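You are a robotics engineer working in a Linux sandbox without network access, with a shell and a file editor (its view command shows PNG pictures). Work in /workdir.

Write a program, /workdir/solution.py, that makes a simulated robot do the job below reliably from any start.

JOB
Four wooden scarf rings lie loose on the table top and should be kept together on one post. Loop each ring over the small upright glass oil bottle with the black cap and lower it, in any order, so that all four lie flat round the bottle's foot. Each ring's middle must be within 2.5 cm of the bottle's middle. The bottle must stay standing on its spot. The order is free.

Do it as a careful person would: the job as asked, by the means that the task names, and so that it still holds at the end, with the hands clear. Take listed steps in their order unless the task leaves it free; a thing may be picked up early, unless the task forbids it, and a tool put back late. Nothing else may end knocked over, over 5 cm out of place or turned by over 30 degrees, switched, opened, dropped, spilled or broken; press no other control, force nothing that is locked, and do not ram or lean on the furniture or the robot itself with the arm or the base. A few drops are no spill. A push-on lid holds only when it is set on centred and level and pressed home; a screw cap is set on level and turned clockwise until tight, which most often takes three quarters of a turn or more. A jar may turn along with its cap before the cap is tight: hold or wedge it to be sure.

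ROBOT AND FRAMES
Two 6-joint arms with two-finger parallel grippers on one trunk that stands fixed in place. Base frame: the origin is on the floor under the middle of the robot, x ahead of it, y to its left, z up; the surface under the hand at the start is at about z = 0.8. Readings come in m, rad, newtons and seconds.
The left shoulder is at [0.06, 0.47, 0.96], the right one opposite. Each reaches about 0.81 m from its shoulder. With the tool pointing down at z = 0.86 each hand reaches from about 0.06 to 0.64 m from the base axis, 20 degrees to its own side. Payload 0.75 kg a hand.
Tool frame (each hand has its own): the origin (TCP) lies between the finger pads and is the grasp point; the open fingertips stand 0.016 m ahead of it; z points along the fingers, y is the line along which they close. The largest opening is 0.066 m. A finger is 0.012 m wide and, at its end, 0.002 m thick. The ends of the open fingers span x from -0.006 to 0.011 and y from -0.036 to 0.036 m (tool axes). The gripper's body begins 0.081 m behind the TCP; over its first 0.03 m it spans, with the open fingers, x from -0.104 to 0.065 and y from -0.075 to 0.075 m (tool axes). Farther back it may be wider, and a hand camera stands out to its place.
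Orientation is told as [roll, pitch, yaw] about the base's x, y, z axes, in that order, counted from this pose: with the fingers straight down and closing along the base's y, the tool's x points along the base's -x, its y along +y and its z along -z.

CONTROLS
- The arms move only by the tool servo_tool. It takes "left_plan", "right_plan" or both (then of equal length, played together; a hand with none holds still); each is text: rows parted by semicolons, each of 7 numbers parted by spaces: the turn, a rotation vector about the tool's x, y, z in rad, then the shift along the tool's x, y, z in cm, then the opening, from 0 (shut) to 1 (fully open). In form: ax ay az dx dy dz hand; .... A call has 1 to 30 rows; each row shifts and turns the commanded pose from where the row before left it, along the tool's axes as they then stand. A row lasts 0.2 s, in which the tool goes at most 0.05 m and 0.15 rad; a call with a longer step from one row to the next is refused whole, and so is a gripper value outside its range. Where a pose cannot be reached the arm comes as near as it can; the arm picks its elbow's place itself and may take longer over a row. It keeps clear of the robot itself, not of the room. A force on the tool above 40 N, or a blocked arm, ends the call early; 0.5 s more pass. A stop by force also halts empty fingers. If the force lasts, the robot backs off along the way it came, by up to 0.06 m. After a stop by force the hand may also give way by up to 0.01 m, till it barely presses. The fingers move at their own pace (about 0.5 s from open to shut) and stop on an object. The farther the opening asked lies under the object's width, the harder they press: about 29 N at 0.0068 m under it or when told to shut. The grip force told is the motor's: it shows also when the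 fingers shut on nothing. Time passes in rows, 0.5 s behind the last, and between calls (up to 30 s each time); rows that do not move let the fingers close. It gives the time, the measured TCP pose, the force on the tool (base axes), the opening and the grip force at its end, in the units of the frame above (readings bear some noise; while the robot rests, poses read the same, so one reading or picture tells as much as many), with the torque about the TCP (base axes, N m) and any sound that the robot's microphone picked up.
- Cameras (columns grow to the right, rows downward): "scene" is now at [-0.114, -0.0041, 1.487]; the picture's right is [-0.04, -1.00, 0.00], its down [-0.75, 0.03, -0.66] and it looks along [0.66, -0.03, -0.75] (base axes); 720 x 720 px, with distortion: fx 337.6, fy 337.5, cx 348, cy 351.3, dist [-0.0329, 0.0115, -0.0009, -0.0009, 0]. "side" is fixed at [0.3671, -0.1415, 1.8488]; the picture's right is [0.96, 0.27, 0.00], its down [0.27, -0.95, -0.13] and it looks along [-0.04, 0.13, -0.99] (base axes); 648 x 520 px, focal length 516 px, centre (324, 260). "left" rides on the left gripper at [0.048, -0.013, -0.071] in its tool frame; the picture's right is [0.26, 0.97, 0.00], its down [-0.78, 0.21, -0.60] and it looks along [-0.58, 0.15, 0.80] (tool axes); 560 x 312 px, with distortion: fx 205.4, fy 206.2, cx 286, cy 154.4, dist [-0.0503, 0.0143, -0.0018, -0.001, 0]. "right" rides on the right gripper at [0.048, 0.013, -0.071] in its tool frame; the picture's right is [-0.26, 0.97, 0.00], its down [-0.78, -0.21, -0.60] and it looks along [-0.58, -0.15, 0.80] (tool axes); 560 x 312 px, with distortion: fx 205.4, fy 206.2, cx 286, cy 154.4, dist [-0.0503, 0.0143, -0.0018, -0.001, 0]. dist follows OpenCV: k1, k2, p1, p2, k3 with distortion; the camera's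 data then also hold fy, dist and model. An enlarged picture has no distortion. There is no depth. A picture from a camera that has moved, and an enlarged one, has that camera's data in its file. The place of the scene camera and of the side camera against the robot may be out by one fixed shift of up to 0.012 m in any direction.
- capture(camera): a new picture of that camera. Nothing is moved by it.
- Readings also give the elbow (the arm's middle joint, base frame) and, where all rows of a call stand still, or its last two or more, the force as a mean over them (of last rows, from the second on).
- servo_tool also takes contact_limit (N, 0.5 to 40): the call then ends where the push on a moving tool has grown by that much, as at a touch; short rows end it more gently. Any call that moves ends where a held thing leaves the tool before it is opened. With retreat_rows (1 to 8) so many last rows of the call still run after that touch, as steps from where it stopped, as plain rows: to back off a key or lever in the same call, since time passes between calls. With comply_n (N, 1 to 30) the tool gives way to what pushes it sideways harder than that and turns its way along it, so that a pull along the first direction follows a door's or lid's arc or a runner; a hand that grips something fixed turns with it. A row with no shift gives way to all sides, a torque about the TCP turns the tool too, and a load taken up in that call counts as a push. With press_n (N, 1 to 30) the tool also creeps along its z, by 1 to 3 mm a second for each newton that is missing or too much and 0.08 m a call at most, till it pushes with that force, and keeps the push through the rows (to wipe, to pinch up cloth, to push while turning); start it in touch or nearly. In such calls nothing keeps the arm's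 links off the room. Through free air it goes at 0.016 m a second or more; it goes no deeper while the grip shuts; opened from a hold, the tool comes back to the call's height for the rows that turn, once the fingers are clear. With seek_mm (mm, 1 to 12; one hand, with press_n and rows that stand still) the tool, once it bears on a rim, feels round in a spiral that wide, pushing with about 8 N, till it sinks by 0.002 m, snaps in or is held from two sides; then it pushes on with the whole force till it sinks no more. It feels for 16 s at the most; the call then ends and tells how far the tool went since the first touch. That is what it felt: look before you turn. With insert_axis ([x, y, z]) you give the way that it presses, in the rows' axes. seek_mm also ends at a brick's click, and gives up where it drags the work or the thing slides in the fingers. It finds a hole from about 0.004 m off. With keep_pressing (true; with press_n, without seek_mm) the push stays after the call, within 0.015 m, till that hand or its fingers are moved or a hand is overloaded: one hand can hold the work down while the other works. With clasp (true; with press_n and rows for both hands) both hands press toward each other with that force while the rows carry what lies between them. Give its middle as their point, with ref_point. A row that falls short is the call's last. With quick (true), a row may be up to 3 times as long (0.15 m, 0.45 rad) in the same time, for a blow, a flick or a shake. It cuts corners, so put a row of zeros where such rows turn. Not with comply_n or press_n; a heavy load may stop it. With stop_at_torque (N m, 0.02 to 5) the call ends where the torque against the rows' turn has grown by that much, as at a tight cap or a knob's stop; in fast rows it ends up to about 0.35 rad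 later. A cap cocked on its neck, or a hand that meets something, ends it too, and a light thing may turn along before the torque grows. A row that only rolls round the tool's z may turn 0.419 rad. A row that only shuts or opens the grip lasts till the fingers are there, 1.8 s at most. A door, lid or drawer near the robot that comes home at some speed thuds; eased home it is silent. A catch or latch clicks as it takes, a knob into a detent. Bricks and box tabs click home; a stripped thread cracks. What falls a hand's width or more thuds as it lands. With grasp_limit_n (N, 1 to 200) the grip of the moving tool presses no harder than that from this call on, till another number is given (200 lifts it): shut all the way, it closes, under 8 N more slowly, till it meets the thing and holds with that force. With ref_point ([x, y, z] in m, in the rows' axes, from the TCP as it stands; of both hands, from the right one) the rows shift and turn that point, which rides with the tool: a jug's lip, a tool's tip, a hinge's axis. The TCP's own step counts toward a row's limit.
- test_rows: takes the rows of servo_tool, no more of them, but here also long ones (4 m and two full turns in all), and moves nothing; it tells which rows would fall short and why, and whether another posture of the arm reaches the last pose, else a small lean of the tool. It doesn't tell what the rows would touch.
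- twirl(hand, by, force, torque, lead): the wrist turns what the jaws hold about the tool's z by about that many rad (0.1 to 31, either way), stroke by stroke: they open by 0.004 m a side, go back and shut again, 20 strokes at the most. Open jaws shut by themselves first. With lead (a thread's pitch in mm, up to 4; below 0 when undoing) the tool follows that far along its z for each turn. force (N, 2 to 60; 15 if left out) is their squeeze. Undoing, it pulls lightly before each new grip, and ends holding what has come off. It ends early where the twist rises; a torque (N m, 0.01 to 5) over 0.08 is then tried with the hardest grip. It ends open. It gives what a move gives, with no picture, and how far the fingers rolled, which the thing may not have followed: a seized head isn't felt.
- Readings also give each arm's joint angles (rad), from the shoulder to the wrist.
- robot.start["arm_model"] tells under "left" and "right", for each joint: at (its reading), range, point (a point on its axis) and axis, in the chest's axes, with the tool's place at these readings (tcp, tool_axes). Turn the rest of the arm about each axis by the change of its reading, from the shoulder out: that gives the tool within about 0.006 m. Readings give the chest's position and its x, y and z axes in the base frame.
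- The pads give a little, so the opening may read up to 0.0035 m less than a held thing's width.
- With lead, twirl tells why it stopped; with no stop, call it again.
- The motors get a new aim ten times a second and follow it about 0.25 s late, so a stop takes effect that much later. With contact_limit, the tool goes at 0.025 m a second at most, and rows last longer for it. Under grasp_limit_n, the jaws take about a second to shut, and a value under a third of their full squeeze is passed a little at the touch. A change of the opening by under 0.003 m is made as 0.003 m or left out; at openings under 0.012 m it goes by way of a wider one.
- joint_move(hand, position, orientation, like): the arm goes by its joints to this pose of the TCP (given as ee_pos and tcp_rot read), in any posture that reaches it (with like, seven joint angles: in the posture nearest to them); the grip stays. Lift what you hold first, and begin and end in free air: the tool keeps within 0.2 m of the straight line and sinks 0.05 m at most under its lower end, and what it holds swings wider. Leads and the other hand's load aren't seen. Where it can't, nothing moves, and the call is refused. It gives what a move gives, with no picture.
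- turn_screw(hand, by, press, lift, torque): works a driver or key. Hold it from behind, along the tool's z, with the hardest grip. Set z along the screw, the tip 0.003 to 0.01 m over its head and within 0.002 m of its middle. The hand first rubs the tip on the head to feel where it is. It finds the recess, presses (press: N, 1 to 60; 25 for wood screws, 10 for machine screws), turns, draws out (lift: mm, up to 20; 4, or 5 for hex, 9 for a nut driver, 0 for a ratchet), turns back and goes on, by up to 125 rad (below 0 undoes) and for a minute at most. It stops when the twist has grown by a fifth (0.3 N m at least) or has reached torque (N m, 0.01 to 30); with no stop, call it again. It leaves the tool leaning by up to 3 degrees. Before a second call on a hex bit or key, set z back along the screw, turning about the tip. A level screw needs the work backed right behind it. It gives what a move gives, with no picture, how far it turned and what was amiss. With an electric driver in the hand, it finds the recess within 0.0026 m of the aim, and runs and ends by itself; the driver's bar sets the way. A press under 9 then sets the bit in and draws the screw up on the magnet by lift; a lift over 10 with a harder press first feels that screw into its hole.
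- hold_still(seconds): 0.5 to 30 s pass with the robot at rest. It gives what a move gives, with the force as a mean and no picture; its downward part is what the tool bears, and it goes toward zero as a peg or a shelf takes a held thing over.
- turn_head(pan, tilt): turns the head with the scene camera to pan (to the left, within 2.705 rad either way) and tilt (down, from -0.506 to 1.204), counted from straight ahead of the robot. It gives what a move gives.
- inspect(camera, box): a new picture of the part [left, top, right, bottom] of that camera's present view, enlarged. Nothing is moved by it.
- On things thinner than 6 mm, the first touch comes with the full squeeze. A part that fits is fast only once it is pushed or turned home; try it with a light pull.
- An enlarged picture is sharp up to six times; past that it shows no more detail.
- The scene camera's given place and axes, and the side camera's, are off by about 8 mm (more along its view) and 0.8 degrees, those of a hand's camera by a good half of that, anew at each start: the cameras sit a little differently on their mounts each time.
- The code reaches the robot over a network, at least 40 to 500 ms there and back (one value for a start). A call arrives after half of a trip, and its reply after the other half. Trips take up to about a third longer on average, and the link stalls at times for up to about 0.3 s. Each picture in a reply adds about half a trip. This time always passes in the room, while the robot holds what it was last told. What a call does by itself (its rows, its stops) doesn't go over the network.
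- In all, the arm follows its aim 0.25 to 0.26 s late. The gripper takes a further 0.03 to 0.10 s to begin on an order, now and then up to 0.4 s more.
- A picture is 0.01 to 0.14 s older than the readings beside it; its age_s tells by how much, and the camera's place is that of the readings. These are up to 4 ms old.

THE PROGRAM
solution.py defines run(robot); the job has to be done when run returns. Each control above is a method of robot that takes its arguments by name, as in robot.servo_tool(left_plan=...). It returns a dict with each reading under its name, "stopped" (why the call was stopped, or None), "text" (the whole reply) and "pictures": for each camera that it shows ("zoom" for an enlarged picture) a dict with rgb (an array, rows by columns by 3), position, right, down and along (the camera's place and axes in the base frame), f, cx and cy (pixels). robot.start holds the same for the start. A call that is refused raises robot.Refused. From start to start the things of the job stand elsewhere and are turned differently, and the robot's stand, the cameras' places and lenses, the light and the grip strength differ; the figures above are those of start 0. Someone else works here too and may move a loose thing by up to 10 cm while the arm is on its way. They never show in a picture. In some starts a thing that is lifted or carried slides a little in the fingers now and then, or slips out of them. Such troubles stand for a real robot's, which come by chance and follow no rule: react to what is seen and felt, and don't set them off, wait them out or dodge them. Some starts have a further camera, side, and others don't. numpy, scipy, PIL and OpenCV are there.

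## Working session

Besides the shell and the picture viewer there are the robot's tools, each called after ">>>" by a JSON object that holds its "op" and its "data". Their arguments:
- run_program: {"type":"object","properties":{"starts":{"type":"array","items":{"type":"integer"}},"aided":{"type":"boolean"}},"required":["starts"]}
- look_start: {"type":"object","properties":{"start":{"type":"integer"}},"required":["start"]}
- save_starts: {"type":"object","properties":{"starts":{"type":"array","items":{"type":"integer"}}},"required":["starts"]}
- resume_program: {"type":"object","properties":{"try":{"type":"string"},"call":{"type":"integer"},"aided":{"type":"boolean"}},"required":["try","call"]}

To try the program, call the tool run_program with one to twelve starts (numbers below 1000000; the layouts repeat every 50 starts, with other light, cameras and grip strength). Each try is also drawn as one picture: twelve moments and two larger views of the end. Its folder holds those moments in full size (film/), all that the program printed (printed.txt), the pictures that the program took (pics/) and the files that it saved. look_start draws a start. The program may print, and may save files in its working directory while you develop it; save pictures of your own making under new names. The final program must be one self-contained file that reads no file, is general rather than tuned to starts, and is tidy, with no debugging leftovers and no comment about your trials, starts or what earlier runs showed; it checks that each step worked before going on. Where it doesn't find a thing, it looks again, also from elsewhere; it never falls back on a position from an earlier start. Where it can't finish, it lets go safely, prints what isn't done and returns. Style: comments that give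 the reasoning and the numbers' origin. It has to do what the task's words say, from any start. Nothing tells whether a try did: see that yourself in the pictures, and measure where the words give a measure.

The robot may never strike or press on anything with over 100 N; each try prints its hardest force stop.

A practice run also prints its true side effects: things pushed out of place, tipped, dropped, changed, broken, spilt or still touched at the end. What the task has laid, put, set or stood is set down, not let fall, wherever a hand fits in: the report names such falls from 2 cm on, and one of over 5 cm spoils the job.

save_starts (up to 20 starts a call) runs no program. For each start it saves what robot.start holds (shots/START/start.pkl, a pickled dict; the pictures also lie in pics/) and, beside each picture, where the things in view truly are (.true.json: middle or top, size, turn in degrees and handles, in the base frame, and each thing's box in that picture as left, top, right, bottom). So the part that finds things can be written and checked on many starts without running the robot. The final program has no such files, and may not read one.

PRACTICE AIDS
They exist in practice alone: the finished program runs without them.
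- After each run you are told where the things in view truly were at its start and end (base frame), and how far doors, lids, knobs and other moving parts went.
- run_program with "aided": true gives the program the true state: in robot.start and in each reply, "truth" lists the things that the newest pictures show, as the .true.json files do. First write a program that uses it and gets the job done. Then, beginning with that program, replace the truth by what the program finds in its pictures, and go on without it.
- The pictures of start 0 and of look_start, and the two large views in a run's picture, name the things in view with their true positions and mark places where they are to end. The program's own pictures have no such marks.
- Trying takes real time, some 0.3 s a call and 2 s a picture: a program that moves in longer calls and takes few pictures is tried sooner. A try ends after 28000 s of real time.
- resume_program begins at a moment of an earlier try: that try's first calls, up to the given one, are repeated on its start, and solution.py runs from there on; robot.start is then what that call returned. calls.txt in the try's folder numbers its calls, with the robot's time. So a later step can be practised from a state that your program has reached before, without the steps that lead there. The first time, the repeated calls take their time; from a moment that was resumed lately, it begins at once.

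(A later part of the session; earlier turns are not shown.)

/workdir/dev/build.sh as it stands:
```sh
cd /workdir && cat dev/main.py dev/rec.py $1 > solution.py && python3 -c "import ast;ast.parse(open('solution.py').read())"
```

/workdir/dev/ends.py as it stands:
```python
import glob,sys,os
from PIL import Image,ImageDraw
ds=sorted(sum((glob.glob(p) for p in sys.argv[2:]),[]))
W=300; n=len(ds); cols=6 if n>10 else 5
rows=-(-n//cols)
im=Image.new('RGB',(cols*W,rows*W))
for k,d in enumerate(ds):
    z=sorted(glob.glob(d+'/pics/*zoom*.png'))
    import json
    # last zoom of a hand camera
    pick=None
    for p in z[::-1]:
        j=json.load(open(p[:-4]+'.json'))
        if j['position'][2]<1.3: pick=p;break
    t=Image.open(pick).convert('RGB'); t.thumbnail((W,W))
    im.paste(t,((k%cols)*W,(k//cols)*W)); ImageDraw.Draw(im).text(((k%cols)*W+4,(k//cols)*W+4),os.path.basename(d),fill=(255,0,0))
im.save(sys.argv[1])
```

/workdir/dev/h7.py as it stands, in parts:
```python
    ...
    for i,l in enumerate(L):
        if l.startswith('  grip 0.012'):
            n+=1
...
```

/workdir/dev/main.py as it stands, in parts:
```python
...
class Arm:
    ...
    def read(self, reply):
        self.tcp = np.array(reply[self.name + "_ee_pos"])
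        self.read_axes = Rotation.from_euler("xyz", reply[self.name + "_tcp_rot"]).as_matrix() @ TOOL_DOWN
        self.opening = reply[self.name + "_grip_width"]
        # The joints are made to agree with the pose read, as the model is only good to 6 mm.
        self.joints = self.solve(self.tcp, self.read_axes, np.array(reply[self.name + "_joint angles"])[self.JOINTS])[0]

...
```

```bash
cd /workdir; for d in runs/033*; do echo $d; awk '/== ring/{p=($0~/lean 28/)} p' $d/full.txt | grep -E "== ring|touch|grip|held|top|force|Force" | cut -c1-170 | head -36; done; python3 dev/h7.py 'runs/033*' | head -12
```

```text
runs/033_start28
 == ring [ 0.658 -0.147  0.815] right True 15 lean 28
  touch [0.  3.8 2. ] [-21.0, -10.6, 4.8] [-23.4, -11.6, 5.3] 289.9
  grip 0.012 0.0122 [-0.4 -1.1  1.3] [-12.6, -7.1, 6.4]
  touch [-0.1  2.1  0.9] [-12.6, -7.1, 6.4] [-22.3, -12.2, 5.8] 293.7
  grip 0.0 0.0061 [ 0.  -0.4  1. ] [-21.0, -12.3, 4.5]
  held 0.0061 [-0.8 23.1 10.3] [-0.6  3.7  0.7] [ 0.2  1.  -1.6] 0.97 0.52
  touch [-0.6  2.2  9.8] [4.5, 1.5, 5.3] [-24.2, -6.7, 7.7] 310.7
  grip 0.018 0.0176 [-0.   3.1 -1.7] [8.9, 2.9, 1.0]
 == ring [0.7   0.187 0.815] left True -15 lean 28
  touch [ 0.4 -4.5  2.3] [-26.6, 12.5, 2.8] [-26.7, 13.5, 6.2] 349.2
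  grip 0.012 0.0119 [-0.1  0.3  1.4] [9.5, -4.2, 8.6]
  touch [ 0.1  0.1 -0.1] [9.5, -4.2, 8.6] [15.6, -7.9, 7.6] 353.0
  grip 0.0 0.0058 [-0.4  0.2  0. ] [-6.9, 3.4, 3.1]
  held 0.0058 [  0.1 -23.1   9.4] [ 0.5 -3.9 -0.1] [ 0.2  0.5 -2.6] 0.92 0.5
  held 0.0058 [  0.2 -23.1   9.5] [0.  0.  0.1] [-0.  -0.1 -0.1] 0.92 0.5
  held 0.0058 [  0.1 -23.1   9.8] [-0.1 -0.1  0.3] [ 0.4 -0.2 -0.4] 0.95 0.5
  held 0.0058 [  0.1 -23.4   9.4] [ 0.  -0.3 -0.4] [1.9 0.1 0.2] 0.87 0.5
  held 0.0058 [  0.1 -23.2   9.2] [ 0.   0.2 -0.2] [-0.5 -0.5 -0.2] 0.78 0.5
  held 0.0058 [  0.1 -23.2   9.2] [ 0.1 -0.3  0.1] [ 0.7  0.9 -1.1] 0.59 0.5
  grip 0.012 0.0115 [-0.4  0.4  0.6] [1.4, -1.6, 5.5]
  top [-0.1  1.  16.8] 0.6 0.92 0.77
 == ring [ 0.741 -0.271  0.815] right True 15 lean 28
 == ring [ 0.741 -0.271  0.815] right True 15 lean 28
 == ring [ 0.741 -0.271  0.815] right True 15 lean 28
 == ring [ 0.741 -0.271  0.815] right True 15 lean 28
 == ring [ 0.741 -0.271  0.815] right True 15 lean 28
 == ring [ 0.741 -0.271  0.815] right True 15 lean 28
 == ring [ 0.741 -0.271  0.815] right True 15 lean 28
 == ring [ 0.741 -0.271  0.815] right True 15 lean 28
 == ring [ 0.741 -0.271  0.815] right True 15 lean 28
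 == ring [ 0.741 -0.271  0.815] right True 15 lean 28
runs/033_start29
 == ring [0.669 0.134 0.804] left True -45 lean 28
  touch [ 0.  -1.5  0.8] [-23.0, 13.7, 4.5] [-24.2, 13.9, 5.4] 281.2
  grip 0.012 0.0122 [0.4 0.6 1.4] [-23.6, 13.0, 5.1]
  touch [-0.  -2.8  1.5] [-23.6, 13.0, 5.1] [-22.6, 12.1, 6.1] 285.7
  grip 0.0 0.0061 [-0.1  0.2  1. ] [-21.1, 13.1, 4.5]
  held 0.0061 [  0.9 -23.    9.6] [ 1.3 -5.   0.3] [ 0.7  1.  -1.3] 0.95 0.48
  touch [ 0.7 -2.4 11.8] [5.9, -1.3, 5.9] [-28.1, 8.8, 7.6] 299.3
  grip 0.018 0.0178 [-0.1 -3.8 -1.2] [19.7, -4.6, 2.3]
 == ring [0.712 0.179 0.803] left True -15 lean 28
    322.2 left to [0.6836 0.1952 0.8105] err [-9.5  2.2 -4.7] [-0.1  1.6 -0.5] q [0.4  1.   0.82 0.04 0.85 1.51] F [12.5, -5.8, 1.6] w 0.0182 stopped in row 3 (left hand)
  touch [-0.  -3.4  2.2] [-28.8, 11.4, 3.8] [-19.9, 9.1, 7.7] 328.6
  grip 0.012 0.0124 [-0.2  0.8  1.1] [-27.9, 13.4, 5.3]
  touch [ 0.  -2.3  1. ] [-27.9, 13.4, 5.3] [-22.1, 9.9, 5.9] 331.5
  grip 0.0 0.0061 [0.2 0.  1.5] [7.2, -3.1, 7.8]
  held 0.0061 [  1.1 -22.9   9.1] [ 1.1 -5.8  0.5] [ 1.1  1.7 -1.1] 0.99 0.48
  held 0.006 [  1.  -22.9   9.5] [-0.1  0.1  0.4] [ 0.2  0.3 -0.2] 0.98 0.48
  held 0.006 [  1.  -23.    9.8] [-0.1 -0.1  0.3] [ 0.4 -0.3  0. ] 0.99 0.48
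  held 0.006 [  1.1 -23.2   9.6] [ 0.1 -0.2 -0.2] [ 0.7 -0.5 -0.3] 0.89 0.48
  held 0.006 [  1.2 -23.    9.3] [ 0.2  0.2 -0.3] [-0.2  0.3  1.2] 0.84 0.48
  held 0.006 [  1.4 -23.3   9.1] [ 0.1 -0.3 -0.2] [ 0.7  0.1 -0.4] 0.63 0.48
  grip 0.012 0.012 [-0.2 -0.4  0.2] [-0.8, 0.5, -0.4]
  top [-0.9  3.1 17.9] 0.5 0.96 0.75
runs/033_start30
 == ring [0.667 0.137 0.803] left True -15 lean 28
  touch [ 0.  -2.5  1.3] [-24.4, 13.2, 4.5] [-23.4, 12.4, 6.4] 214.5
  grip 0.012 0.012 [0.1 1.1 1.4] [-16.8, 9.0, 5.9]
  touch [ 0.2 -2.4  1. ] [-16.8, 9.0, 5.9] [-23.1, 11.8, 6.8] 218.9
  grip 0.0 0.0065 [ 0.1 -0.   1.1] [-21.5, 12.1, 5.4]
  held 0.0065 [  1.1 -22.8   9.7] [ 0.7 -4.4  0.1] [1.2 0.7 0.4] 0.99 0.48
  touch [-0.6 -1.9  6.4] [4.2, -2.9, 5.2] [-27.6, 6.7, 6.1] 231.2
  grip 0.018 0.0172 [-0.1 -2.8 -1.3] [-9.4, 3.7, 0.7]
 == ring [ 0.709 -0.185  0.804] right True 15 lean 28
  touch [0.5 4.2 2.6] [-28.9, -15.5, 2.2] [-20.1, -9.5, 6.8] 258.0
  grip 0.012 0.0122 [ 0.  -0.2  1.7] [13.9, 5.2, 8.6]
  touch [ 0.1 -0.2 -0. ] [13.9, 5.2, 8.6] [20.0, 10.1, 9.5] 261.0
  grip 0.0 0.0065 [ 0.4 -0.4  0.5] [1.6, 0.7, 3.9]
  held 0.0065 [-0.7 23.  10.4] [-0.1  3.7  1. ] [-0.2  1.2 -0.8] 0.98 0.54
  held 0.0065 [-0.7 23.1 11.1] [0.  0.  0.7] [0.2 0.4 0.3] 0.99 0.54
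  held 0.0065 [-0.8 23.1 11.3] [-0.1  0.   0.2] [-0.1 -0.1 -0.3] 1.0 0.54
  held 0.0065 [-0.6 23.1 11.1] [ 0.2  0.  -0.2] [ 0.4  0.2 -0.1] 0.75 0.54
  held 0.0065 [-0.3 23.  10.9] [ 0.3 -0.1 -0.3] [-0.   0.3 -0.1] 0.76 0.54
  held 0.0065 [-0.3 23.  10.9] [ 0.2  0.1 -0. ] [1.8 0.4 1.9] 0.53 0.56
  grip 0.012 0.0125 [ 0.2 -0.4  0.7] [-0.7, -2.5, 3.7]
  top [-0.6 -2.  18.3] 0.4 0.92 0.77
 == ring [0.744 0.255 0.803] left True -15 lean 28
  touch [ 0.3 -2.3  1. ] [-28.0, 9.5, 3.6] [-31.5, 9.6, 5.0] 303.9
  grip 0.012 0.012 [0.1 1.2 1.1] [-24.1, 7.9, 5.2]
  touch [-0.  -1.6  0.9] [-24.1, 7.9, 5.2] [-28.4, 9.7, 6.9] 307.1
  grip 0.0 0.0062 [ 0.3 -0.9  1.5] [-22.5, 6.4, 5.3]
  held 0.0062 [  1.1 -22.7   9.4] [ 1.8 -4.6  0.5] [ 0.6  1.9 -1.5] 0.99 0.48
  held 0.006 [  2.  -21.6  11.2] [0.9 1.1 1.7] [-1.5  4.6 -2.6] 0.94 0.5
  held 0.006 [  1.9 -21.7  11.9] [-0.1 -0.2  0.7] [ 0.1  0.1 -0.6] 0.98 0.52
  held 0.006 [  2.1 -21.8  11.3] [ 0.2 -0.  -0.6] [0.7 0.  0.5] 0.91 0.5
  held 0.006 [  2.3 -21.8  11.1] [ 0.2 -0.1 -0.2] [0.4 0.3 0.2] 0.77 0.5
  held 0.006 [  2.2 -22.1  11. ] [-0.1 -0.2 -0.1] [ 0.3 -0.4 -1.1] 0.64 0.52
  grip 0.012 0.012 [0. 0. 0.] [-2.3, 2.6, -0.9]
  top [-2.2  2.1 24.8] 0.2 0.82 0.73Traceback (most recent call last):
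  File "/workdir/dev/h7.py", line 20, in <module>
    rows.append((os.path.basename(d),n,'LR'[side<0],m[12],m[6],np.array(m[4:6])@inw,np.array(num(b0)[5:7])@inw,np.array(num(tp)[:2])@inw,db@inw,ds@inw,g[3],num(h0)[3]))
                                                    ~^^^^
IndexError: list index out of range
```

```bash
cd /workdir; python3 - <<'E'
import glob,re,os,numpy as np,json
num=lambda l:[float(x) for x in re.findall(r'-?\d+\.\d*',l)]
for d in sorted(glob.glob('runs/03[12]*')):
    s=int(d.split('start')[1])%50
    T=json.load(open(glob.glob(f'shots/{s}/pics/*scene*.true.json')[0])); T=T if isinstance(T,list) else T.get('things',T)
    P=np.array([t['centre'] for t in T if 'ring' in t['name']])
    L=open(d+'/full.txt').read().split('\n')
    picks=[np.array(num(l)[:3]) for l in L if l.startswith(' == ring')]
    print(os.path.basename(d),[round(1000*np.linalg.norm((P-p)[:,:2],axis=1).min()) for p in picks])
E
sed -i "s/if l.startswith('  grip 0.012'):/if l.startswith('  grip 0.012') and ' to \[' in L[i-1]:/" dev/h7.py; python3 dev/h7.py 'runs/033*' | head
```

```text
031_start36 [7, 6, 4, 6]
031_start37 [8, 0, 4, 7]
031_start50 [12, 8, 15, 13]
031_start54 [7, 3, 4, 4]
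031_start55 [2, 3, 1, 1]
031_start56 [6, 5, 3, 5]
031_start57 [2, 3, 1, 3]
031_start58 [3, 6, 6, 2]
031_start60 [6, 4, 3, 3]
031_start61 [3, 5, 5, 73, 3, 72]
031_start63 [1, 3, 1, 5]
031_start64 [6, 5, 6, 9, 114]
032_start1065 [2, 4, 4, 3]
032_start10975 [12, 8, 12, 9]
032_start21076 [3, 3, 2, 3]
032_start2166 [8, 4, 8, 1]
032_start31177 [4, 2, 4, 1]
032_start3267 [8, 8, 5, 4]
032_start4368 [2, 4, 3, 2]
032_start5469 [6, 4, 4, 6]
032_start6570 [2, 4, 7, 4]
032_start7671 [2, 8, 5, 3]
032_start8772 [5, 6, 3, 4]
032_start9874 [6, 3, 5, 4]
run n hand elbow errz errin off_before top_after dbottle dsurvey gripy heldz
033_start28 1 L [ 1.4 -0.   0.9 -1.4 -0.6  0.8  2.9  0.1  4.8]
033_start28 2 R [ 1.2  0.4  0.1 -0.9 -0.2  0.7 -1.2 -0.9  3.9]
10
1 3 errz [0.  0.4 0.8] off before [-1.3 -1.2  0.5] after [-1.6 -1.2 -0.6 -0.6] dbottle [0.2 0.6 0.8 0.8]
2 3 errz [-0.   0.4  1.5] off before [-2.4 -2.  -1. ] after [-2.6 -1.8 -0.3 -0.2] dbottle [0.2 0.5 0.6 0.7]
3 3 errz [0.2 0.8 0.9] off before [-3.5 -2.2 -1.4] after [-2.6 -1.9 -0.9 -0.8] dbottle [0.2 0.4 0.5 0.5]
4 1 errz [-0.8 -0.8 -0.8] off before [-1.3 -1.3 -1.3] after [-3. -3. -3. -3.] dbottle [0.4 0.4 0.4 0.4]
```

```bash
cd /workdir; awk '/^# -+ where the hands can go/{p=1} p' dev/main.py | sed -n '1,16p;165,275p'
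```

```text
# ------------------------------------------------------------------ where the hands can go

# The hand picks with a slight lean, and leans more at the bottle, to keep fingers and gripper body
# clear of it. The difference is the ring's tilt on the way down: at 9 to 13 degrees it takes only
# about 1 mm from the hole's width. More lean also bends the elbow more, so each lean comes with the
# bend that it must give: under 0.8 rad the joints' friction alone reads as nearly the 40 N that end
# a call. The second list is for a bottle that no arm reaches otherwise.
PICK_LEAN = np.radians(15)
PLACE_LEANS = ([(np.radians(24), 0.9), (np.radians(28), 0.55)], [(np.radians(32), 0.55)])
FAR_LEAN = np.radians(28)  # for a ring that is out of reach otherwise: the hand gets 5 cm farther
# Open for a pick, the fingers have 5.5 mm on each side of the tube. At the bottle the inner finger
# has only the 7 mm between ring and glass, so they open just 2.5 mm a side.
PICK_OPENING, NARROW_OPENING = 0.018, 0.012
# Boxes round the hand in the tool frame: the body as described, then three steps down the fingers.
HAND_BOXES = [((-0.104, -0.075, -0.25), (0.075, 0.075, -0.06)), ((-0.028, -0.04, -0.06), (0.032, 0.04, -0.03)),
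              ((-0.016, -0.028, -0.03), (0.02, 0.028, -0.005)), ((-0.008, -0.018, -0.005), (0.015, 0.018, TIP[2]))]
    def locate(self, arm, axes):
        """Start an arm's track with the hand empty, from two views that show the bottle's whole length."""
        skew = arm.skew
        for back, aside in ((0.10, 0.005), (0.12, -0.035), (0.12, 0.045)):
            self.stand_off(arm, self.foot, axes, back, aside, 0.18)
            view = arm.zoom(self.foot + 0.04 * UP, 0.11)
            fit = find_bottle(view, self.foot, 70, doubt_of(0.02, 0.01, 0.03, 0.06))
            if fit.good(BOTTLE_MATCH, 0.5):
                self.tracks[arm] = BottleTrack(arm, axes, fit)
                if self.examine(arm):
                    return
            arm.skew = skew

    def locate_all(self):
        self.tracks = {}
        for arm, axes in plan_place(self.arms, self.foot).items():
            self.locate(arm, axes)
            park(arm)
            if arm in self.tracks:
                # Bring the survey to the mean of where the hands see the bottle.
                shift = level(self.tracks[arm].foot - self.foot) / len(self.tracks)
                self.head.bias, self.foot, self.spot = self.head.bias + shift, self.foot + shift, self.spot + shift
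                self.loose = [ring + shift for ring in self.loose]
        if not self.tracks:
            raise Setback("no hand sees the bottle from close by")
        self.tracked_at = self.foot

    # ---- choosing

    def neighbours(self, centre):
        return [other for other in self.loose if other is not centre] + [self.foot]

    def plan_pick(self, arm, centre, directions):
        """The merit and the tool axes for the best of these directions, from the gripped spot to the ring's middle.

        The weights put first that the hand needs no extra lean, then that the fingers have the spot
        to themselves (2 cm from other rings), that the hand keeps off the bottle (3.5 cm is plenty),
        that this arm, ring and direction have not failed before, and last that the joints are at ease.
        """
        towards = unit(level(centre - arm.shoulder))
        neighbours = self.neighbours(centre)
        failed = [(gap(ring, centre) < 0.02, pointing(axes)) for by, ring, axes in self.failed if by is arm]
        options = []
        for lean, cost in ((PICK_LEAN, 0.0), (FAR_LEAN, 2.0)):
            for inward in directions:
                axes, tube = arm.leaning(inward, lean), centre - RING_FLAT * inward
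                room = min(hand_clearance(tube + above * UP, axes, self.foot) for above in (0, 0.02, 0.04, 0.06))
                ease = comfort(arm, tube, axes) if room > 0.003 else -1.0
                if ease > 0:
                    crowding = max(0.0, 0.02 - min(abs(gap(tube, other) - RING_R) for other in neighbours))
                    in_vain = sum(0.2 + same_ring * (0.5 if inward @ way > 0.8 else 0.2) for same_ring, way in failed)
                    merit = 20 * min(room, 0.035) - 80 * crowding - in_vain + min(ease, 0.2) + 0.2 * inward @ towards
                    options.append((merit - cost, axes))
            if options:
                break
        return max(options, key=lambda option: option[0], default=(None, None))

    def choose(self):
        """The arm, ring and tool axes to go on with. An arm that can't reach the bottle comes last."""
        options = []
        for arm in self.arms:
            for ring in self.loose:
                merit, axes = self.plan_pick(arm, ring, RING_FLATS)
                if axes is not None:
                    options.append((merit - gap(ring, arm.shoulder) - (arm not in self.tracks), arm, ring, axes))
        return max(options, key=lambda option: option[0])[1:] if options else None

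    # ---- handling

    def approach(self, arm, centre, axes):
        """Go over a ring and find it in the hand's own picture; gives its fit and the tool axes to grip it with."""
        for _ in range(3):
            before = pointing(axes)
            stopped = arm.move(at_height(centre - RING_FLAT * before, CARRY_Z), axes, PICK_OPENING, pace=0.04, far=True)
            rings = find_rings(arm.look(), centre, 45, 45, 2, doubt_of(0.02, 0.02, 0.08, 0.2))
            rings = [ring for ring in rings if ring.good(0.6, 0.4) and self.is_loose(ring)]
            if not rings:
                raise Setback("the ring is not where it was seen")
            # What the hand sees here replaces the survey. Of two rings that overlap, the upper goes first.
            self.loose = [ring.origin for ring in rings] + [
                old for old in self.loose if old is not centre and all(gap(old, ring.origin) > 0.02 for ring in rings)]
            nearest = min(rings, key=lambda ring: gap(ring.origin, centre))
            ring = max((ring for ring in rings if gap(ring.origin, nearest.origin) < 2 * RING_R),
                       key=lambda ring: ring.origin[2])
            centre = ring.origin
            axes = self.plan_pick(arm, centre, unit(level(RING_FLATS @ ring.axes.T)))[1]
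            if axes is None:
                break
            if not stopped and pointing(axes) @ before > 0.7:  # a turn of over 45 degrees is made up here, over the cap
                return ring, axes
        raise Setback("the hand finds no good way down to the ring")

    def pick(self, arm, centre, axes):
        """Pinch the ring by the middle of a straight piece, where it can't twist in the grip, and lift it."""
        ring, axes = self.approach(arm, centre, axes)
        lean = tilt(axes)
        alone = all(gap(ring.origin, other) > 2 * RING_R for other in self.neighbours(ring.origin))
        # Come down in steps, looking after each. At 9 mm the fingers are still clear of the tube;
        # they go on from there only when they are within 3 mm of straddling it evenly.
        for height in (0.06, 0.025, 0.009, 0.009, 0.009, None):
            flats = RING_FLATS @ ring.axes.T
            flat = flats[(flats @ pointing(axes)).argmax()]
            axes, tube = arm.leaning(unit(level(flat)), lean), ring.origin - RING_FLAT * flat
            off = (tube - arm.tip) @ axes
            if off[2] < 0.014 and np.hypot(*off[:2]) < 0.003:
                break
            if height is None:
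                raise Setback("the fingers do not come to rest over the ring")
            arm.move(tube - axes[:, 2] * min(height, 0.025) + UP * max(height - 0.025, 0), axes, pace=0.02)
            view = arm.look()
            guess = Fit(ring.origin, ring.axes, doubt_of(0.01, 0.01, 0.05, 0.2))
```

```bash
cd /workdir; sh dev/build.sh; grep -c INJECTED solution.py
```

```text
0
```

>>> {"op": "run_program", "data": {"starts": [400128,500229,600330,700431,800532,900633,123434,234535,345638,456739,567811,678902]}}

```text
start 400128: the program ran to its end; ended at 245 s after 170 calls; force stops 0; side effects: none; picture: runs/034_start400128/film.png
truly, at the start (base frame, m): wooden scarf ring middle [0.388, 0.326, 0.803], turned -153.0 degrees; sorting table top [0.805, 0.425, 0.8], turned -90.0 degrees; wooden scarf ring middle [0.571, -0.215, 0.803], turned -114.0 degrees; wooden scarf ring middle [0.265, -0.089, 0.803], turned 172.0 degrees; wooden scarf ring middle [0.237, 0.178, 0.803], turned 155.0 degrees; lid middle [0.475, 0.02, 0.874], turned -90.0 degrees; oil dropper bottle middle [0.475, 0.02, 0.84], turned -90.0 degrees; right table drawer middle [0.388, -0.112, 0.676], slid to 0.0 (shut 0.0, open 0.3)
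truly, at the end (base frame, m): wooden scarf ring middle [0.474, 0.022, 0.81], turned 178.0 degrees; sorting table top [0.805, 0.425, 0.8], turned -90.0 degrees; wooden scarf ring middle [0.477, 0.02, 0.824], turned -87.0 degrees; wooden scarf ring middle [0.473, 0.019, 0.817], turned 154.0 degrees; wooden scarf ring middle [0.476, 0.02, 0.803], turned 179.0 degrees; middle table drawer middle [0.389, 0.425, 0.676], slid to 0.0 (shut 0.0, open 0.3); square scarf middle [0.718, 0.64, 0.814], its own corners [[0.471, 0.883, 0.814], [0.477, 0.402, 0.814], [0.963, 0.393, 0.815], [0.965, 0.888, 0.814]], 97% lying open; pressing mat middle [0.717, 0.64, 0.806], turned -90.0 degrees
truly, parts that move: right table drawer slides from 0 (shut) to 300 (open) mm: 0 at the start, 0 to 0 on the way, 0 at the end; middle table drawer slides from 0 (shut) to 300 (open) mm: 0 at the start, 0 to 0 on the way, 0 at the end
Done: the four rings lie flat round the foot of the standing bottle.

start 500229: the program ran to its end; ended at 276 s after 241 calls; force stops 0; side effects: none; picture: runs/034_start500229/film.png
truly, at the start (base frame, m): wooden scarf ring middle [0.554, 0.311, 0.803], turned 135.0 degrees; sorting table top [0.855, 0.475, 0.8], turned -90.0 degrees; wooden scarf ring middle [0.533, -0.166, 0.803], turned 170.0 degrees; wooden scarf ring middle [0.32, -0.186, 0.803], turned -75.0 degrees; wooden scarf ring middle [0.287, 0.175, 0.803], turned -4.0 degrees; lid middle [0.525, 0.07, 0.874], turned -90.0 degrees; oil dropper bottle middle [0.525, 0.07, 0.84], turned -90.0 degrees; right table drawer middle [0.438, -0.062, 0.676], slid to 0.0 (shut 0.0, open 0.3)
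truly, at the end (base frame, m): wooden scarf ring middle [0.525, 0.07, 0.81], turned 121.0 degrees; sorting table top [0.855, 0.475, 0.8], turned -90.0 degrees; wooden scarf ring middle [0.526, 0.07, 0.803], turned 4.0 degrees; wooden scarf ring middle [0.523, 0.07, 0.817], turned -57.0 degrees; wooden scarf ring middle [0.523, 0.071, 0.824], turned -145.0 degrees; middle table drawer middle [0.439, 0.475, 0.676], slid to 0.0 (shut 0.0, open 0.3)
truly, parts that move: right table drawer slides from 0 (shut) to 300 (open) mm: 0 at the start, 0 to 0 on the way, 0 at the end; middle table drawer slides from 0 (shut) to 300 (open) mm: 0 at the start, 0 to 0 on the way, 0 at the end
Done: the four rings lie flat round the foot of the standing bottle.

start 600330: the program ran to its end; ended at 241 s after 174 calls; force stops 0; side effects: none; picture: runs/034_start600330/film.png
truly, at the start (base frame, m): wooden scarf ring middle [0.338, 0.202, 0.803], turned -178.0 degrees; sorting table top [0.805, 0.425, 0.8], turned -90.0 degrees; wooden scarf ring middle [0.464, -0.07, 0.803], turned -54.0 degrees; wooden scarf ring middle [0.305, -0.221, 0.803], turned 140.0 degrees; wooden scarf ring middle [0.272, 0.012, 0.803], turned -57.0 degrees; lid middle [0.475, 0.02, 0.874], turned -90.0 degrees; oil dropper bottle middle [0.475, 0.02, 0.84], turned -90.0 degrees; right table drawer middle [0.388, -0.112, 0.676], slid to 0.0 (shut 0.0, open 0.3)
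truly, at the end (base frame, m): wooden scarf ring middle [0.475, 0.021, 0.81], turned 173.0 degrees; sorting table top [0.805, 0.425, 0.8], turned -90.0 degrees; wooden scarf ring middle [0.476, 0.022, 0.824], turned -58.0 degrees; wooden scarf ring middle [0.478, 0.019, 0.803], turned 150.0 degrees; wooden scarf ring middle [0.475, 0.02, 0.817], turned -35.0 degrees; middle table drawer middle [0.388, 0.425, 0.676], slid to 0.0 (shut 0.0, open 0.3); square scarf middle [0.717, 0.64, 0.814], its own corners [[0.471, 0.883, 0.814], [0.477, 0.402, 0.814], [0.962, 0.394, 0.815], [0.965, 0.888, 0.814]], 97% lying open
truly, parts that move: right table drawer slides from 0 (shut) to 300 (open) mm: 0 at the start, 0 to 0 on the way, 0 at the end; middle table drawer slides from 0 (shut) to 300 (open) mm: 0 at the start, 0 to 0 on the way, 0 at the end
Done: the four rings lie flat round the foot of the standing bottle.

start 700431: the program ran to its end; ended at 250 s after 174 calls; force stops 0; side effects: none; picture: runs/034_start700431/film.png
truly, at the start (base frame, m): wooden scarf ring middle [0.436, 0.249, 0.803], turned 31.0 degrees; sorting table top [0.805, 0.425, 0.8], turned -90.0 degrees; wooden scarf ring middle [0.388, -0.233, 0.803], turned -149.0 degrees; wooden scarf ring middle [0.363, -0.089, 0.803], turned 87.0 degrees; wooden scarf ring middle [0.234, 0.108, 0.803], turned 120.0 degrees; lid middle [0.475, 0.02, 0.874], turned -90.0 degrees; oil dropper bottle middle [0.475, 0.02, 0.84], turned -90.0 degrees
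truly, at the end (base frame, m): wooden scarf ring middle [0.475, 0.022, 0.817], turned -1.0 degrees; sorting table top [0.805, 0.425, 0.8], turned -90.0 degrees; wooden scarf ring middle [0.477, 0.02, 0.803], turned -151.0 degrees; wooden scarf ring middle [0.475, 0.021, 0.824], turned 91.0 degrees; wooden scarf ring middle [0.476, 0.022, 0.81], turned 152.0 degrees; square scarf middle [0.717, 0.64, 0.814], its own corners [[0.471, 0.883, 0.814], [0.477, 0.402, 0.814], [0.962, 0.394, 0.815], [0.965, 0.888, 0.814]], 97% lying open
truly, parts that move: middle table drawer slides from 0 (shut) to 300 (open) mm: 0 at the start, 0 to 0 on the way, 0 at the end
Done: the four rings lie flat round the foot of the standing bottle.

start 800532: the program ran to its end; ended at 214 s after 174 calls; force stops 0; side effects: none; picture: runs/034_start800532/film.png
truly, at the start (base frame, m): wooden scarf ring middle [0.448, 0.225, 0.803], turned -20.0 degrees; sorting table top [0.805, 0.425, 0.8], turned -90.0 degrees; wooden scarf ring middle [0.383, -0.226, 0.803], turned 16.0 degrees; wooden scarf ring middle [0.241, -0.165, 0.803], turned 107.0 degrees; wooden scarf ring middle [0.249, 0.232, 0.803], turned 57.0 degrees; lid middle [0.475, 0.02, 0.874], turned -90.0 degrees; oil dropper bottle middle [0.475, 0.02, 0.84], turned -90.0 degrees
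truly, at the end (base frame, m): wooden scarf ring middle [0.48, 0.015, 0.824], turned -34.0 degrees; sorting table top [0.805, 0.425, 0.8], turned -90.0 degrees; wooden scarf ring middle [0.477, 0.017, 0.817], turned 32.0 degrees; wooden scarf ring middle [0.476, 0.018, 0.81], turned 92.0 degrees; wooden scarf ring middle [0.477, 0.019, 0.803], turned 57.0 degrees; square scarf middle [0.717, 0.64, 0.814], its own corners [[0.471, 0.883, 0.814], [0.477, 0.402, 0.814], [0.962, 0.394, 0.815], [0.965, 0.888, 0.814]], 97% lying open; pressing mat middle [0.717, 0.64, 0.806], turned -90.0 degrees
truly, parts that move: middle table drawer slides from 0 (shut) to 300 (open) mm: 0 at the start, 0 to 0 on the way, 0 at the end; right table drawer slides from 0 (shut) to 300 (open) mm: 0 at the start, 0 to 0 on the way, 0 at the end
Done: the four rings lie flat round the foot of the standing bottle.

start 900633: the program ran to its end; ended at 204 s after 177 calls; force stops 0; side effects: none; picture: runs/034_start900633/film.png
truly, at the start (base frame, m): wooden scarf ring middle [0.494, 0.234, 0.803], turned -61.0 degrees; sorting table top [0.855, 0.425, 0.8], turned -90.0 degrees; wooden scarf ring middle [0.581, -0.288, 0.803], turned -111.0 degrees; wooden scarf ring middle [0.452, -0.084, 0.803], turned 13.0 degrees; wooden scarf ring middle [0.361, 0.055, 0.803], turned -143.0 degrees; lid middle [0.525, 0.02, 0.874], turned -90.0 degrees; oil dropper bottle middle [0.525, 0.02, 0.84], turned -90.0 degrees; right table drawer middle [0.438, -0.112, 0.676], slid to 0.0 (shut 0.0, open 0.3)
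truly, at the end (base frame, m): wooden scarf ring middle [0.527, 0.018, 0.803], turned -91.0 degrees; sorting table top [0.855, 0.425, 0.8], turned -90.0 degrees; wooden scarf ring middle [0.526, 0.02, 0.817], turned -89.0 degrees; wooden scarf ring middle [0.525, 0.017, 0.824], turned -1.0 degrees; wooden scarf ring middle [0.527, 0.021, 0.81], turned -151.0 degrees; middle table drawer middle [0.438, 0.425, 0.676], slid to 0.0 (shut 0.0, open 0.3)
truly, parts that move: right table drawer slides from 0 (shut) to 300 (open) mm: 0 at the start, 0 to 0 on the way, 0 at the end; middle table drawer slides from 0 (shut) to 300 (open) mm: 0 at the start, 0 to 0 on the way, 0 at the end
Done: the four rings lie flat round the foot of the standing bottle.

start 123434: the program ran to its end; ended at 221 s after 180 calls; force stops 0; side effects: none; picture: runs/034_start123434/film.png
truly, at the start (base frame, m): wooden scarf ring middle [0.454, 0.235, 0.803], turned 113.0 degrees; sorting table top [0.855, 0.425, 0.8], turned -90.0 degrees; wooden scarf ring middle [0.335, -0.189, 0.803], turned 125.0 degrees; wooden scarf ring middle [0.411, -0.057, 0.803], turned 81.0 degrees; wooden scarf ring middle [0.459, 0.124, 0.803], turned 59.0 degrees; lid middle [0.525, 0.02, 0.874], turned -90.0 degrees; oil dropper bottle middle [0.525, 0.02, 0.84], turned -90.0 degrees; right table drawer middle [0.438, -0.112, 0.676], slid to 0.0 (shut 0.0, open 0.3)
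truly, at the end (base frame, m): wooden scarf ring middle [0.526, 0.022, 0.81], turned 89.0 degrees; sorting table top [0.855, 0.425, 0.8], turned -90.0 degrees; wooden scarf ring middle [0.526, 0.021, 0.803], turned 121.0 degrees; wooden scarf ring middle [0.526, 0.023, 0.824], turned 91.0 degrees; wooden scarf ring middle [0.526, 0.023, 0.817], turned 58.0 degrees; middle table drawer middle [0.438, 0.425, 0.676], slid to 0.0 (shut 0.0, open 0.3)
truly, parts that move: right table drawer slides from 0 (shut) to 300 (open) mm: 0 at the start, 0 to 0 on the way, 0 at the end; middle table drawer slides from 0 (shut) to 300 (open) mm: 0 at the start, 0 to 0 on the way, 0 at the end
Done: the four rings lie flat round the foot of the standing bottle.

start 234535: the program ran to its end; ended at 269 s after 172 calls; force stops 0; side effects: none; picture: runs/034_start234535/film.png
truly, at the start (base frame, m): wooden scarf ring middle [0.515, 0.24, 0.803], turned 146.0 degrees; sorting table top [0.805, 0.475, 0.8], turned -90.0 degrees; wooden scarf ring middle [0.425, -0.248, 0.803], turned 51.0 degrees; wooden scarf ring middle [0.328, -0.08, 0.803], turned 102.0 degrees; wooden scarf ring middle [0.307, 0.065, 0.803], turned 157.0 degrees; lid middle [0.475, 0.07, 0.874], turned -90.0 degrees; oil dropper bottle middle [0.475, 0.07, 0.84], turned -90.0 degrees; right table drawer middle [0.388, -0.062, 0.676], slid to 0.0 (shut 0.0, open 0.3)
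truly, at the end (base frame, m): wooden scarf ring middle [0.478, 0.074, 0.824], turned 119.0 degrees; sorting table top [0.805, 0.475, 0.8], turned -90.0 degrees; wooden scarf ring middle [0.478, 0.072, 0.803], turned 62.0 degrees; wooden scarf ring middle [0.475, 0.073, 0.817], turned 176.0 degrees; wooden scarf ring middle [0.479, 0.073, 0.81], turned 93.0 degrees; middle table drawer middle [0.388, 0.475, 0.676], slid to 0.0 (shut 0.0, open 0.3)
truly, parts that move: right table drawer slides from 0 (shut) to 300 (open) mm: 0 at the start, 0 to 0 on the way, 0 at the end; middle table drawer slides from 0 (shut) to 300 (open) mm: 0 at the start, 0 to 0 on the way, 0 at the end
Done: the four rings lie flat round the foot of the standing bottle.

start 345638: the program ran to its end; ended at 197 s after 171 calls; force stops 0; side effects: none; picture: runs/034_start345638/film.png
truly, at the start (base frame, m): wooden scarf ring middle [0.364, 0.194, 0.803], turned -102.0 degrees; sorting table top [0.805, 0.375, 0.8], turned -90.0 degrees; wooden scarf ring middle [0.493, -0.152, 0.803], turned -130.0 degrees; wooden scarf ring middle [0.288, -0.129, 0.803], turned 81.0 degrees; wooden scarf ring middle [0.257, 0.155, 0.803], turned -175.0 degrees; lid middle [0.475, -0.03, 0.874], turned -90.0 degrees; oil dropper bottle middle [0.475, -0.03, 0.84], turned -90.0 degrees; right table drawer middle [0.388, -0.162, 0.676], slid to 0.0 (shut 0.0, open 0.3)
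truly, at the end (base frame, m): wooden scarf ring middle [0.474, -0.03, 0.81], turned -98.0 degrees; sorting table top [0.805, 0.375, 0.8], turned -90.0 degrees; wooden scarf ring middle [0.477, -0.032, 0.824], turned -120.0 degrees; wooden scarf ring middle [0.476, -0.031, 0.817], turned 56.0 degrees; wooden scarf ring middle [0.473, -0.032, 0.803], turned -161.0 degrees; square scarf middle [0.717, 0.59, 0.814], its own corners [[0.471, 0.833, 0.814], [0.477, 0.352, 0.814], [0.962, 0.344, 0.815], [0.965, 0.838, 0.814]], 97% lying open; pressing mat middle [0.717, 0.59, 0.806], turned -90.0 degrees
truly, parts that move: right table drawer slides from 0 (shut) to 300 (open) mm: 0 at the start, 0 to 0 on the way, 0 at the end; middle table drawer slides from 0 (shut) to 300 (open) mm: 0 at the start, 0 to 0 on the way, 0 at the end
Done: the four rings lie flat round the foot of the standing bottle.

start 456739: the program ran to its end; ended at 190 s after 176 calls; force stops 0; side effects: none; picture: runs/034_start456739/film.png
truly, at the start (base frame, m): wooden scarf ring middle [0.443, 0.169, 0.803], turned 132.0 degrees; sorting table top [0.805, 0.475, 0.8], turned -90.0 degrees; wooden scarf ring middle [0.405, -0.274, 0.803], turned 51.0 degrees; wooden scarf ring middle [0.409, -0.116, 0.803], turned -167.0 degrees; wooden scarf ring middle [0.316, 0.31, 0.803], turned -144.0 degrees; lid middle [0.475, 0.07, 0.874], turned -90.0 degrees; oil dropper bottle middle [0.475, 0.07, 0.84], turned -90.0 degrees
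truly, at the end (base frame, m): wooden scarf ring middle [0.476, 0.071, 0.817], turned 117.0 degrees; sorting table top [0.805, 0.475, 0.8], turned -90.0 degrees; wooden scarf ring middle [0.476, 0.071, 0.81], turned 64.0 degrees; wooden scarf ring middle [0.473, 0.07, 0.824], turned -176.0 degrees; wooden scarf ring middle [0.477, 0.07, 0.803], turned -153.0 degrees
Done: the four rings lie flat round the foot of the standing bottle.

start 567811: the program ran to its end; ended at 249 s after 183 calls; force stops 0; side effects: none; picture: runs/034_start567811/film.png
truly, at the start (base frame, m): wooden scarf ring middle [0.485, 0.219, 0.803], turned -176.0 degrees; sorting table top [0.855, 0.475, 0.8], turned -90.0 degrees; wooden scarf ring middle [0.575, -0.067, 0.803], turned -104.0 degrees; wooden scarf ring middle [0.341, -0.191, 0.803], turned 50.0 degrees; wooden scarf ring middle [0.342, 0.058, 0.803], turned 74.0 degrees; lid middle [0.525, 0.07, 0.874], turned -90.0 degrees; oil dropper bottle middle [0.525, 0.07, 0.84], turned -90.0 degrees; right table drawer middle [0.438, -0.062, 0.676], slid to 0.0 (shut 0.0, open 0.3)
truly, at the end (base frame, m): wooden scarf ring middle [0.527, 0.069, 0.81], turned -179.0 degrees; sorting table top [0.855, 0.475, 0.8], turned -90.0 degrees; wooden scarf ring middle [0.525, 0.067, 0.824], turned -89.0 degrees; wooden scarf ring middle [0.524, 0.073, 0.817], turned 92.0 degrees; wooden scarf ring middle [0.529, 0.07, 0.803], turned 61.0 degrees; middle table drawer middle [0.439, 0.475, 0.676], slid to 0.0 (shut 0.0, open 0.3)
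truly, parts that move: right table drawer slides from 0 (shut) to 300 (open) mm: 0 at the start, 0 to 0 on the way, 0 at the end; middle table drawer slides from 0 (shut) to 300 (open) mm: 0 at the start, 0 to 0 on the way, 0 at the end
Done: the four rings lie flat round the foot of the standing bottle.

start 678902: the program ran to its end; ended at 239 s after 174 calls; force stops 0; side effects: none; picture: runs/034_start678902/film.png
truly, at the start (base frame, m): wooden scarf ring middle [0.47, 0.246, 0.803], turned -91.0 degrees; sorting table top [0.805, 0.425, 0.8], turned -90.0 degrees; wooden scarf ring middle [0.456, -0.101, 0.803], turned 161.0 degrees; wooden scarf ring middle [0.247, -0.006, 0.803], turned -22.0 degrees; wooden scarf ring middle [0.34, 0.215, 0.803], turned -114.0 degrees; lid middle [0.475, 0.02, 0.874], turned -90.0 degrees; oil dropper bottle middle [0.475, 0.02, 0.84], turned -90.0 degrees
truly, at the end (base frame, m): wooden scarf ring middle [0.475, 0.019, 0.81], turned -94.0 degrees; sorting table top [0.805, 0.425, 0.8], turned -90.0 degrees; wooden scarf ring middle [0.476, 0.019, 0.824], turned 152.0 degrees; wooden scarf ring middle [0.475, 0.019, 0.817], turned -29.0 degrees; wooden scarf ring middle [0.476, 0.018, 0.803], turned -125.0 degrees; square scarf middle [0.718, 0.64, 0.814], its own corners [[0.471, 0.883, 0.814], [0.477, 0.402, 0.814], [0.963, 0.393, 0.815], [0.965, 0.888, 0.814]], 97% lying open; pressing mat middle [0.717, 0.64, 0.806], turned -90.0 degrees
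truly, parts that move: right table drawer slides from 0 (shut) to 300 (open) mm: 0 at the start, 0 to 0 on the way, 0 at the end
Done: the four rings lie flat round the foot of the standing bottle.
```

```bash
cd /workdir; python3 dev/h7.py 'runs/034*'; grep -h "Starting afresh" runs/034*/printed.txt | sort | uniq -c; grep -H "== ring" runs/034*/full.txt | grep -v "lean 15"; python3 dev/ends.py /tmp/ends34.png 'runs/034*'; awk 'length>120' dev/main.py; python3 -m pyflakes dev/main.py 2>&1 | head
```

```text
run n hand elbow errz errin off_before top_after dbottle dsurvey gripy heldz
034_start234535 1 R [ 1.  -1.4  0.9 -1.8 -0.9  2.4  nan  1.8  4.9]
034_start234535 2 R [ 1.  -0.5  0.3 -2.   0.3  0.4  1.6 -0.5  4.5]
034_start800532 1 L [ 1.4  0.3  0.7 -2.2 -1.   1.9  nan -1.3  5.3]
034_start800532 4 L [ 1.4  4.1  3.3 -2.6 -1.3  3.1  4.3  0.2  4.6]
48
1 12 errz [-1.4 -0.1  2.7] off before [-2.8 -1.4  0.1] after [-1.   0.1  0.5  0.6] dbottle [-0.2  0.2  2.1  2.4]
2 12 errz [-1.8 -0.3  1.7] off before [-2.4 -1.5 -0.1] after [-2.9 -1.8  0.2  0.3] dbottle [0.1 0.3 0.6 0.6]
3 12 errz [-2.6 -0.6  1.3] off before [-2.3 -1.6 -0.1] after [-3.7 -2.1 -0.6  0.2] dbottle [0.3 0.5 1.2 1.2]
4 12 errz [-1.2  0.1  2.8] off before [-3.  -2.3 -0.2] after [-3.5 -1.4  0.3  0.5] dbottle [0.  0.4 1.7 3.1]
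python3.13: No module named pyflakes
```

View /tmp/ends34.png

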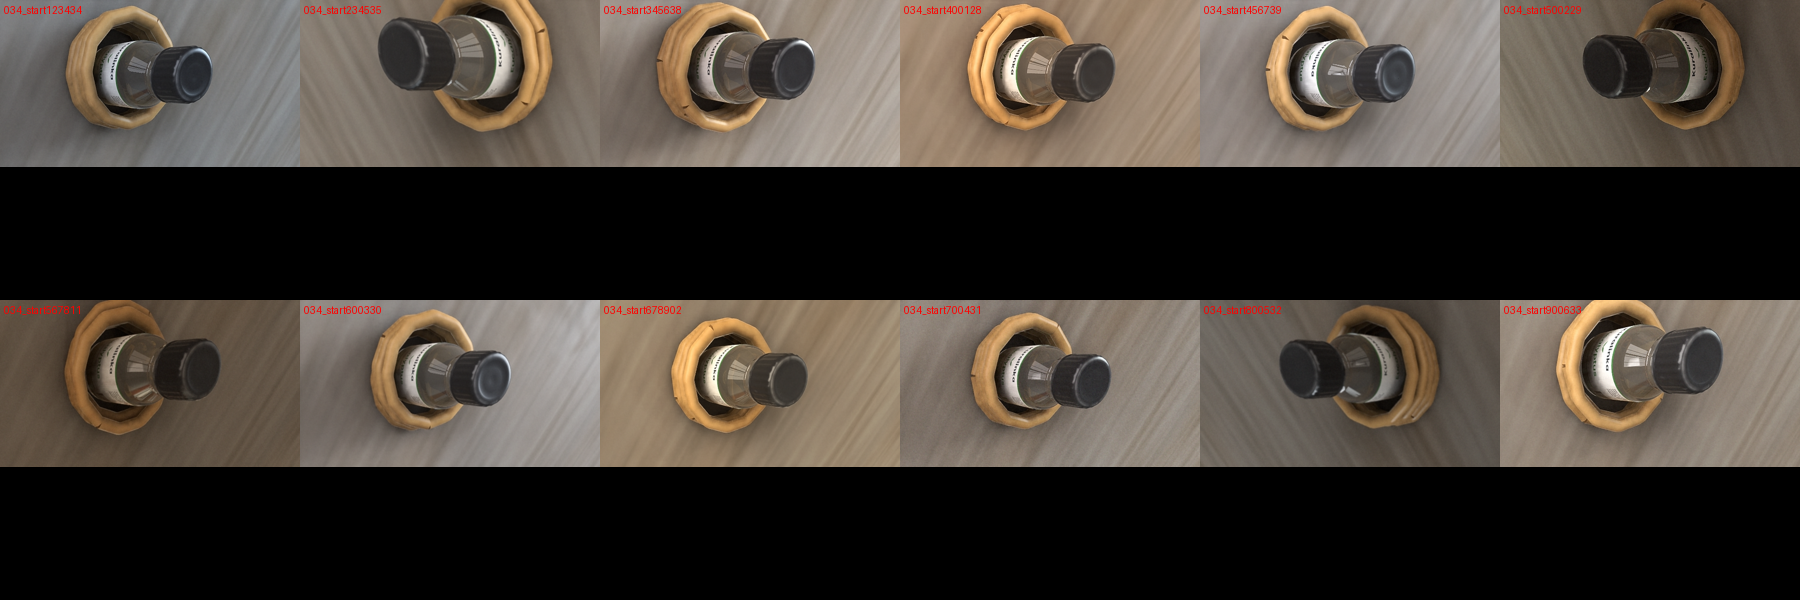

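```bash
cd /workdir; grep -v "view" runs/034_start800532/full.txt | tail -32 | cut -c1-175 | head -27; grep "  bottle" runs/034_start800532/full.txt | awk '{print $4}' | tr -d ']' | tr '\n' ' '
```

```text
  held 0.0065 [  0.5 -25.2   5.4] [-0.1 -0.1  0. ] [ 0.8  0.1 -0. ] 0.95 0.48
  bottle [0.4775 0.0205 0.8038] 0.62 0.66 ring off [  4.9   2.5 125.6]
    192.2 left to [0.4598 0.0405 0.8983] err [-0.3  1.  -1.2] [ 0.2 -0.  -0.5] q [0.79 0.56 1.32 0.11 0.83 1.5 ] F [3.9, -4.2, 5.8] w 0.0065 
  held 0.0065 [  0.5 -25.2   5.3] [ 0.  -0.  -0.1] [0.2 0.1 0.5] 0.99 0.46
  bottle [0.4785 0.0217 0.8039] 0.84 0.59 ring off [-2.5  0.7 98.5]
    194.1 left to [0.4608 0.0417 0.8685] err [-0.6 -0.1  0. ] [0.  0.1 0.2] q [0.78 0.59 1.36 0.12 0.75 1.5 ] F [-5.7, 5.1, 2.0] w 0.0065 
  held 0.0065 [  0.7 -25.4   5.1] [ 0.1 -0.2 -0.2] [ 1.2 -0.1 -0.2] 0.95 0.48
  bottle [0.4791 0.0219 0.8043] 0.74 0.32 ring off [-2.2  0.7 69.9]
    195.9 left to [0.4614 0.042  0.8488] err [0.4 0.2 0.7] [-0.1 -0.1  0.3] q [0.78 0.62 1.38 0.13 0.7  1.49] F [2.4, -2.4, 5.6] w 0.0065 
  held 0.0065 [  0.8 -25.1   4.6] [ 0.1  0.3 -0.5] [-0.3 -0.2  0.5] 0.88 0.46
  bottle [0.4793 0.0221 0.8044] 0.76 0.2 ring off [-1.2  1.5 51.1]
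    197.4 left to [0.4622 0.0411 0.8379] err [-2.1  0.9 -3.9] [ 0.4  0.8 -0.2] q [0.78 0.65 1.38 0.14 0.69 1.46] F [-11.1, 9.3, 3.4] w 0.0065 
  held 0.0065 [  1.  -25.4   4.6] [ 0.2 -0.3 -0.1] [ 1.2 -0.3  1.1] 0.72 0.48
  bottle [0.4796 0.0222 0.8046] 0.91 0.2 ring off [-3.2  0.6 35.2]
    199.1 left to [0.4624 0.0416 0.8291] err [ 2.7 -2.   4.1] [-0.4 -0.4  0.1] q [0.78 0.66 1.38 0.14 0.66 1.47] F [0.6, -0.6, 4.8] w 0.0065 
  grip 0.012 0.0124 [-0.1  0.2  0.3] [-0.4, -0.6, 5.7]
    202.5 left to [0.4566 0.0489 0.86  ] err [-0.2 -0.7 -0.5] [-0.2 -0.1 -0.1] q [0.78 0.58 1.43 0.13 0.69 1.47] F [14.7, -14.2, -5.6] w 0.0124 
    204.3 left to [0.4564 0.0482 0.918 ] err [ 1.1  0.6 -1.9] [ 0.4 -0.2 -0. ] q [0.78 0.51 1.35 0.1  0.84 1.5 ] F [3.0, -2.8, -8.8] w 0.0124 
    206.0 left to [0.4347 0.0854 0.925 ] err [-3.2 -1.7  0.1] [-0.1  0.2  0.1] q [0.76 0.36 1.54 0.13 0.8  1.47] F [15.1, -14.7, -0.3] w 0.0124 
  bottle [0.481  0.0193 0.8053] 0.9 0.88 ring off 
  top [-0.4  1.4 24.2] 0.8 0.94 0.77
    209.8 left to [0.3801 0.4699 1.0301] err [ 0.6  1.9 -1.7] [-1.4 -0.  -0.2] q [-0.09 -0.28  1.95  0.11  1.26  1.48] F [1.4, -1.4, -9.3] w 0.0186 
  found [0.4818 0.0162 0.8004] 0.91 0.82 [ 0.2  0.3 -0. ]
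  rings [0.4938 0.0173 0.8035] t0 m0.22 s1.00; [0.4931 0.0173 0.8037] t0 m0.19 s1.00; [ 0.603  -0.495   0.8035] t0 m0.00 s1.00; [ 0.681  -0.495   0.8035] t0 m0.00 s1.00; [ 0.5
  rings [ 0.6016 -0.4948  0.8035] t1 m0.29 s1.00
  rings [ 0.6914 -0.4813  0.8035] t5 m0.24 s1.00
  rings [ 0.5231 -0.4964  0.8035] t0 m0.20 s1.00
0.8044 0.802 0.8023 0.803 0.8036 0.8038 0.8042 0.8055 0.8018 0.802 0.802 0.8021 0.8022 0.8023 0.8017 0.8021 0.802 0.8021 0.8024 0.8025 0.8038 0.8039 0.8043 0.8044 0.8046 0.8053 
```

```bash
cd /workdir; cp dev/main.py solution.py; python3 - <<'E'
import ast,re
s=open('/workdir/solution.py').read(); t=ast.parse(s)
names=[n.name for n in ast.walk(t) if isinstance(n,(ast.FunctionDef,ast.ClassDef))]
for n in t.body:
    if isinstance(n,ast.Assign): names+=[x.id for tg in n.targets for x in ast.walk(tg) if isinstance(x,ast.Name)]
print('unused:',[n for n in names if len(re.findall(r'\b'+n+r'\b',s))<2])
print(len(s.splitlines()),'lines; longest',max(map(len,s.splitlines())))
E
grep -nEi "open\(|pickle|truth|debug|trial|earlier run|start [0-9]|inject|todo" solution.py; grep -n "print(" solution.py; grep -n "^import\|^from" solution.py; md5sum solution.py
```

```text
unused: ['run']
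1236 lines; longest 120
1229:                print(f"Starting afresh: {setback}")
1236:    print(f"Not done: {fault}." if fault else "Done: the four rings lie flat round the foot of the standing bottle.")
15:import cv2
16:import numpy as np
17:from scipy.spatial.transform import Rotation
4913ba155e45363c09258e96266dd123  solution.py
```

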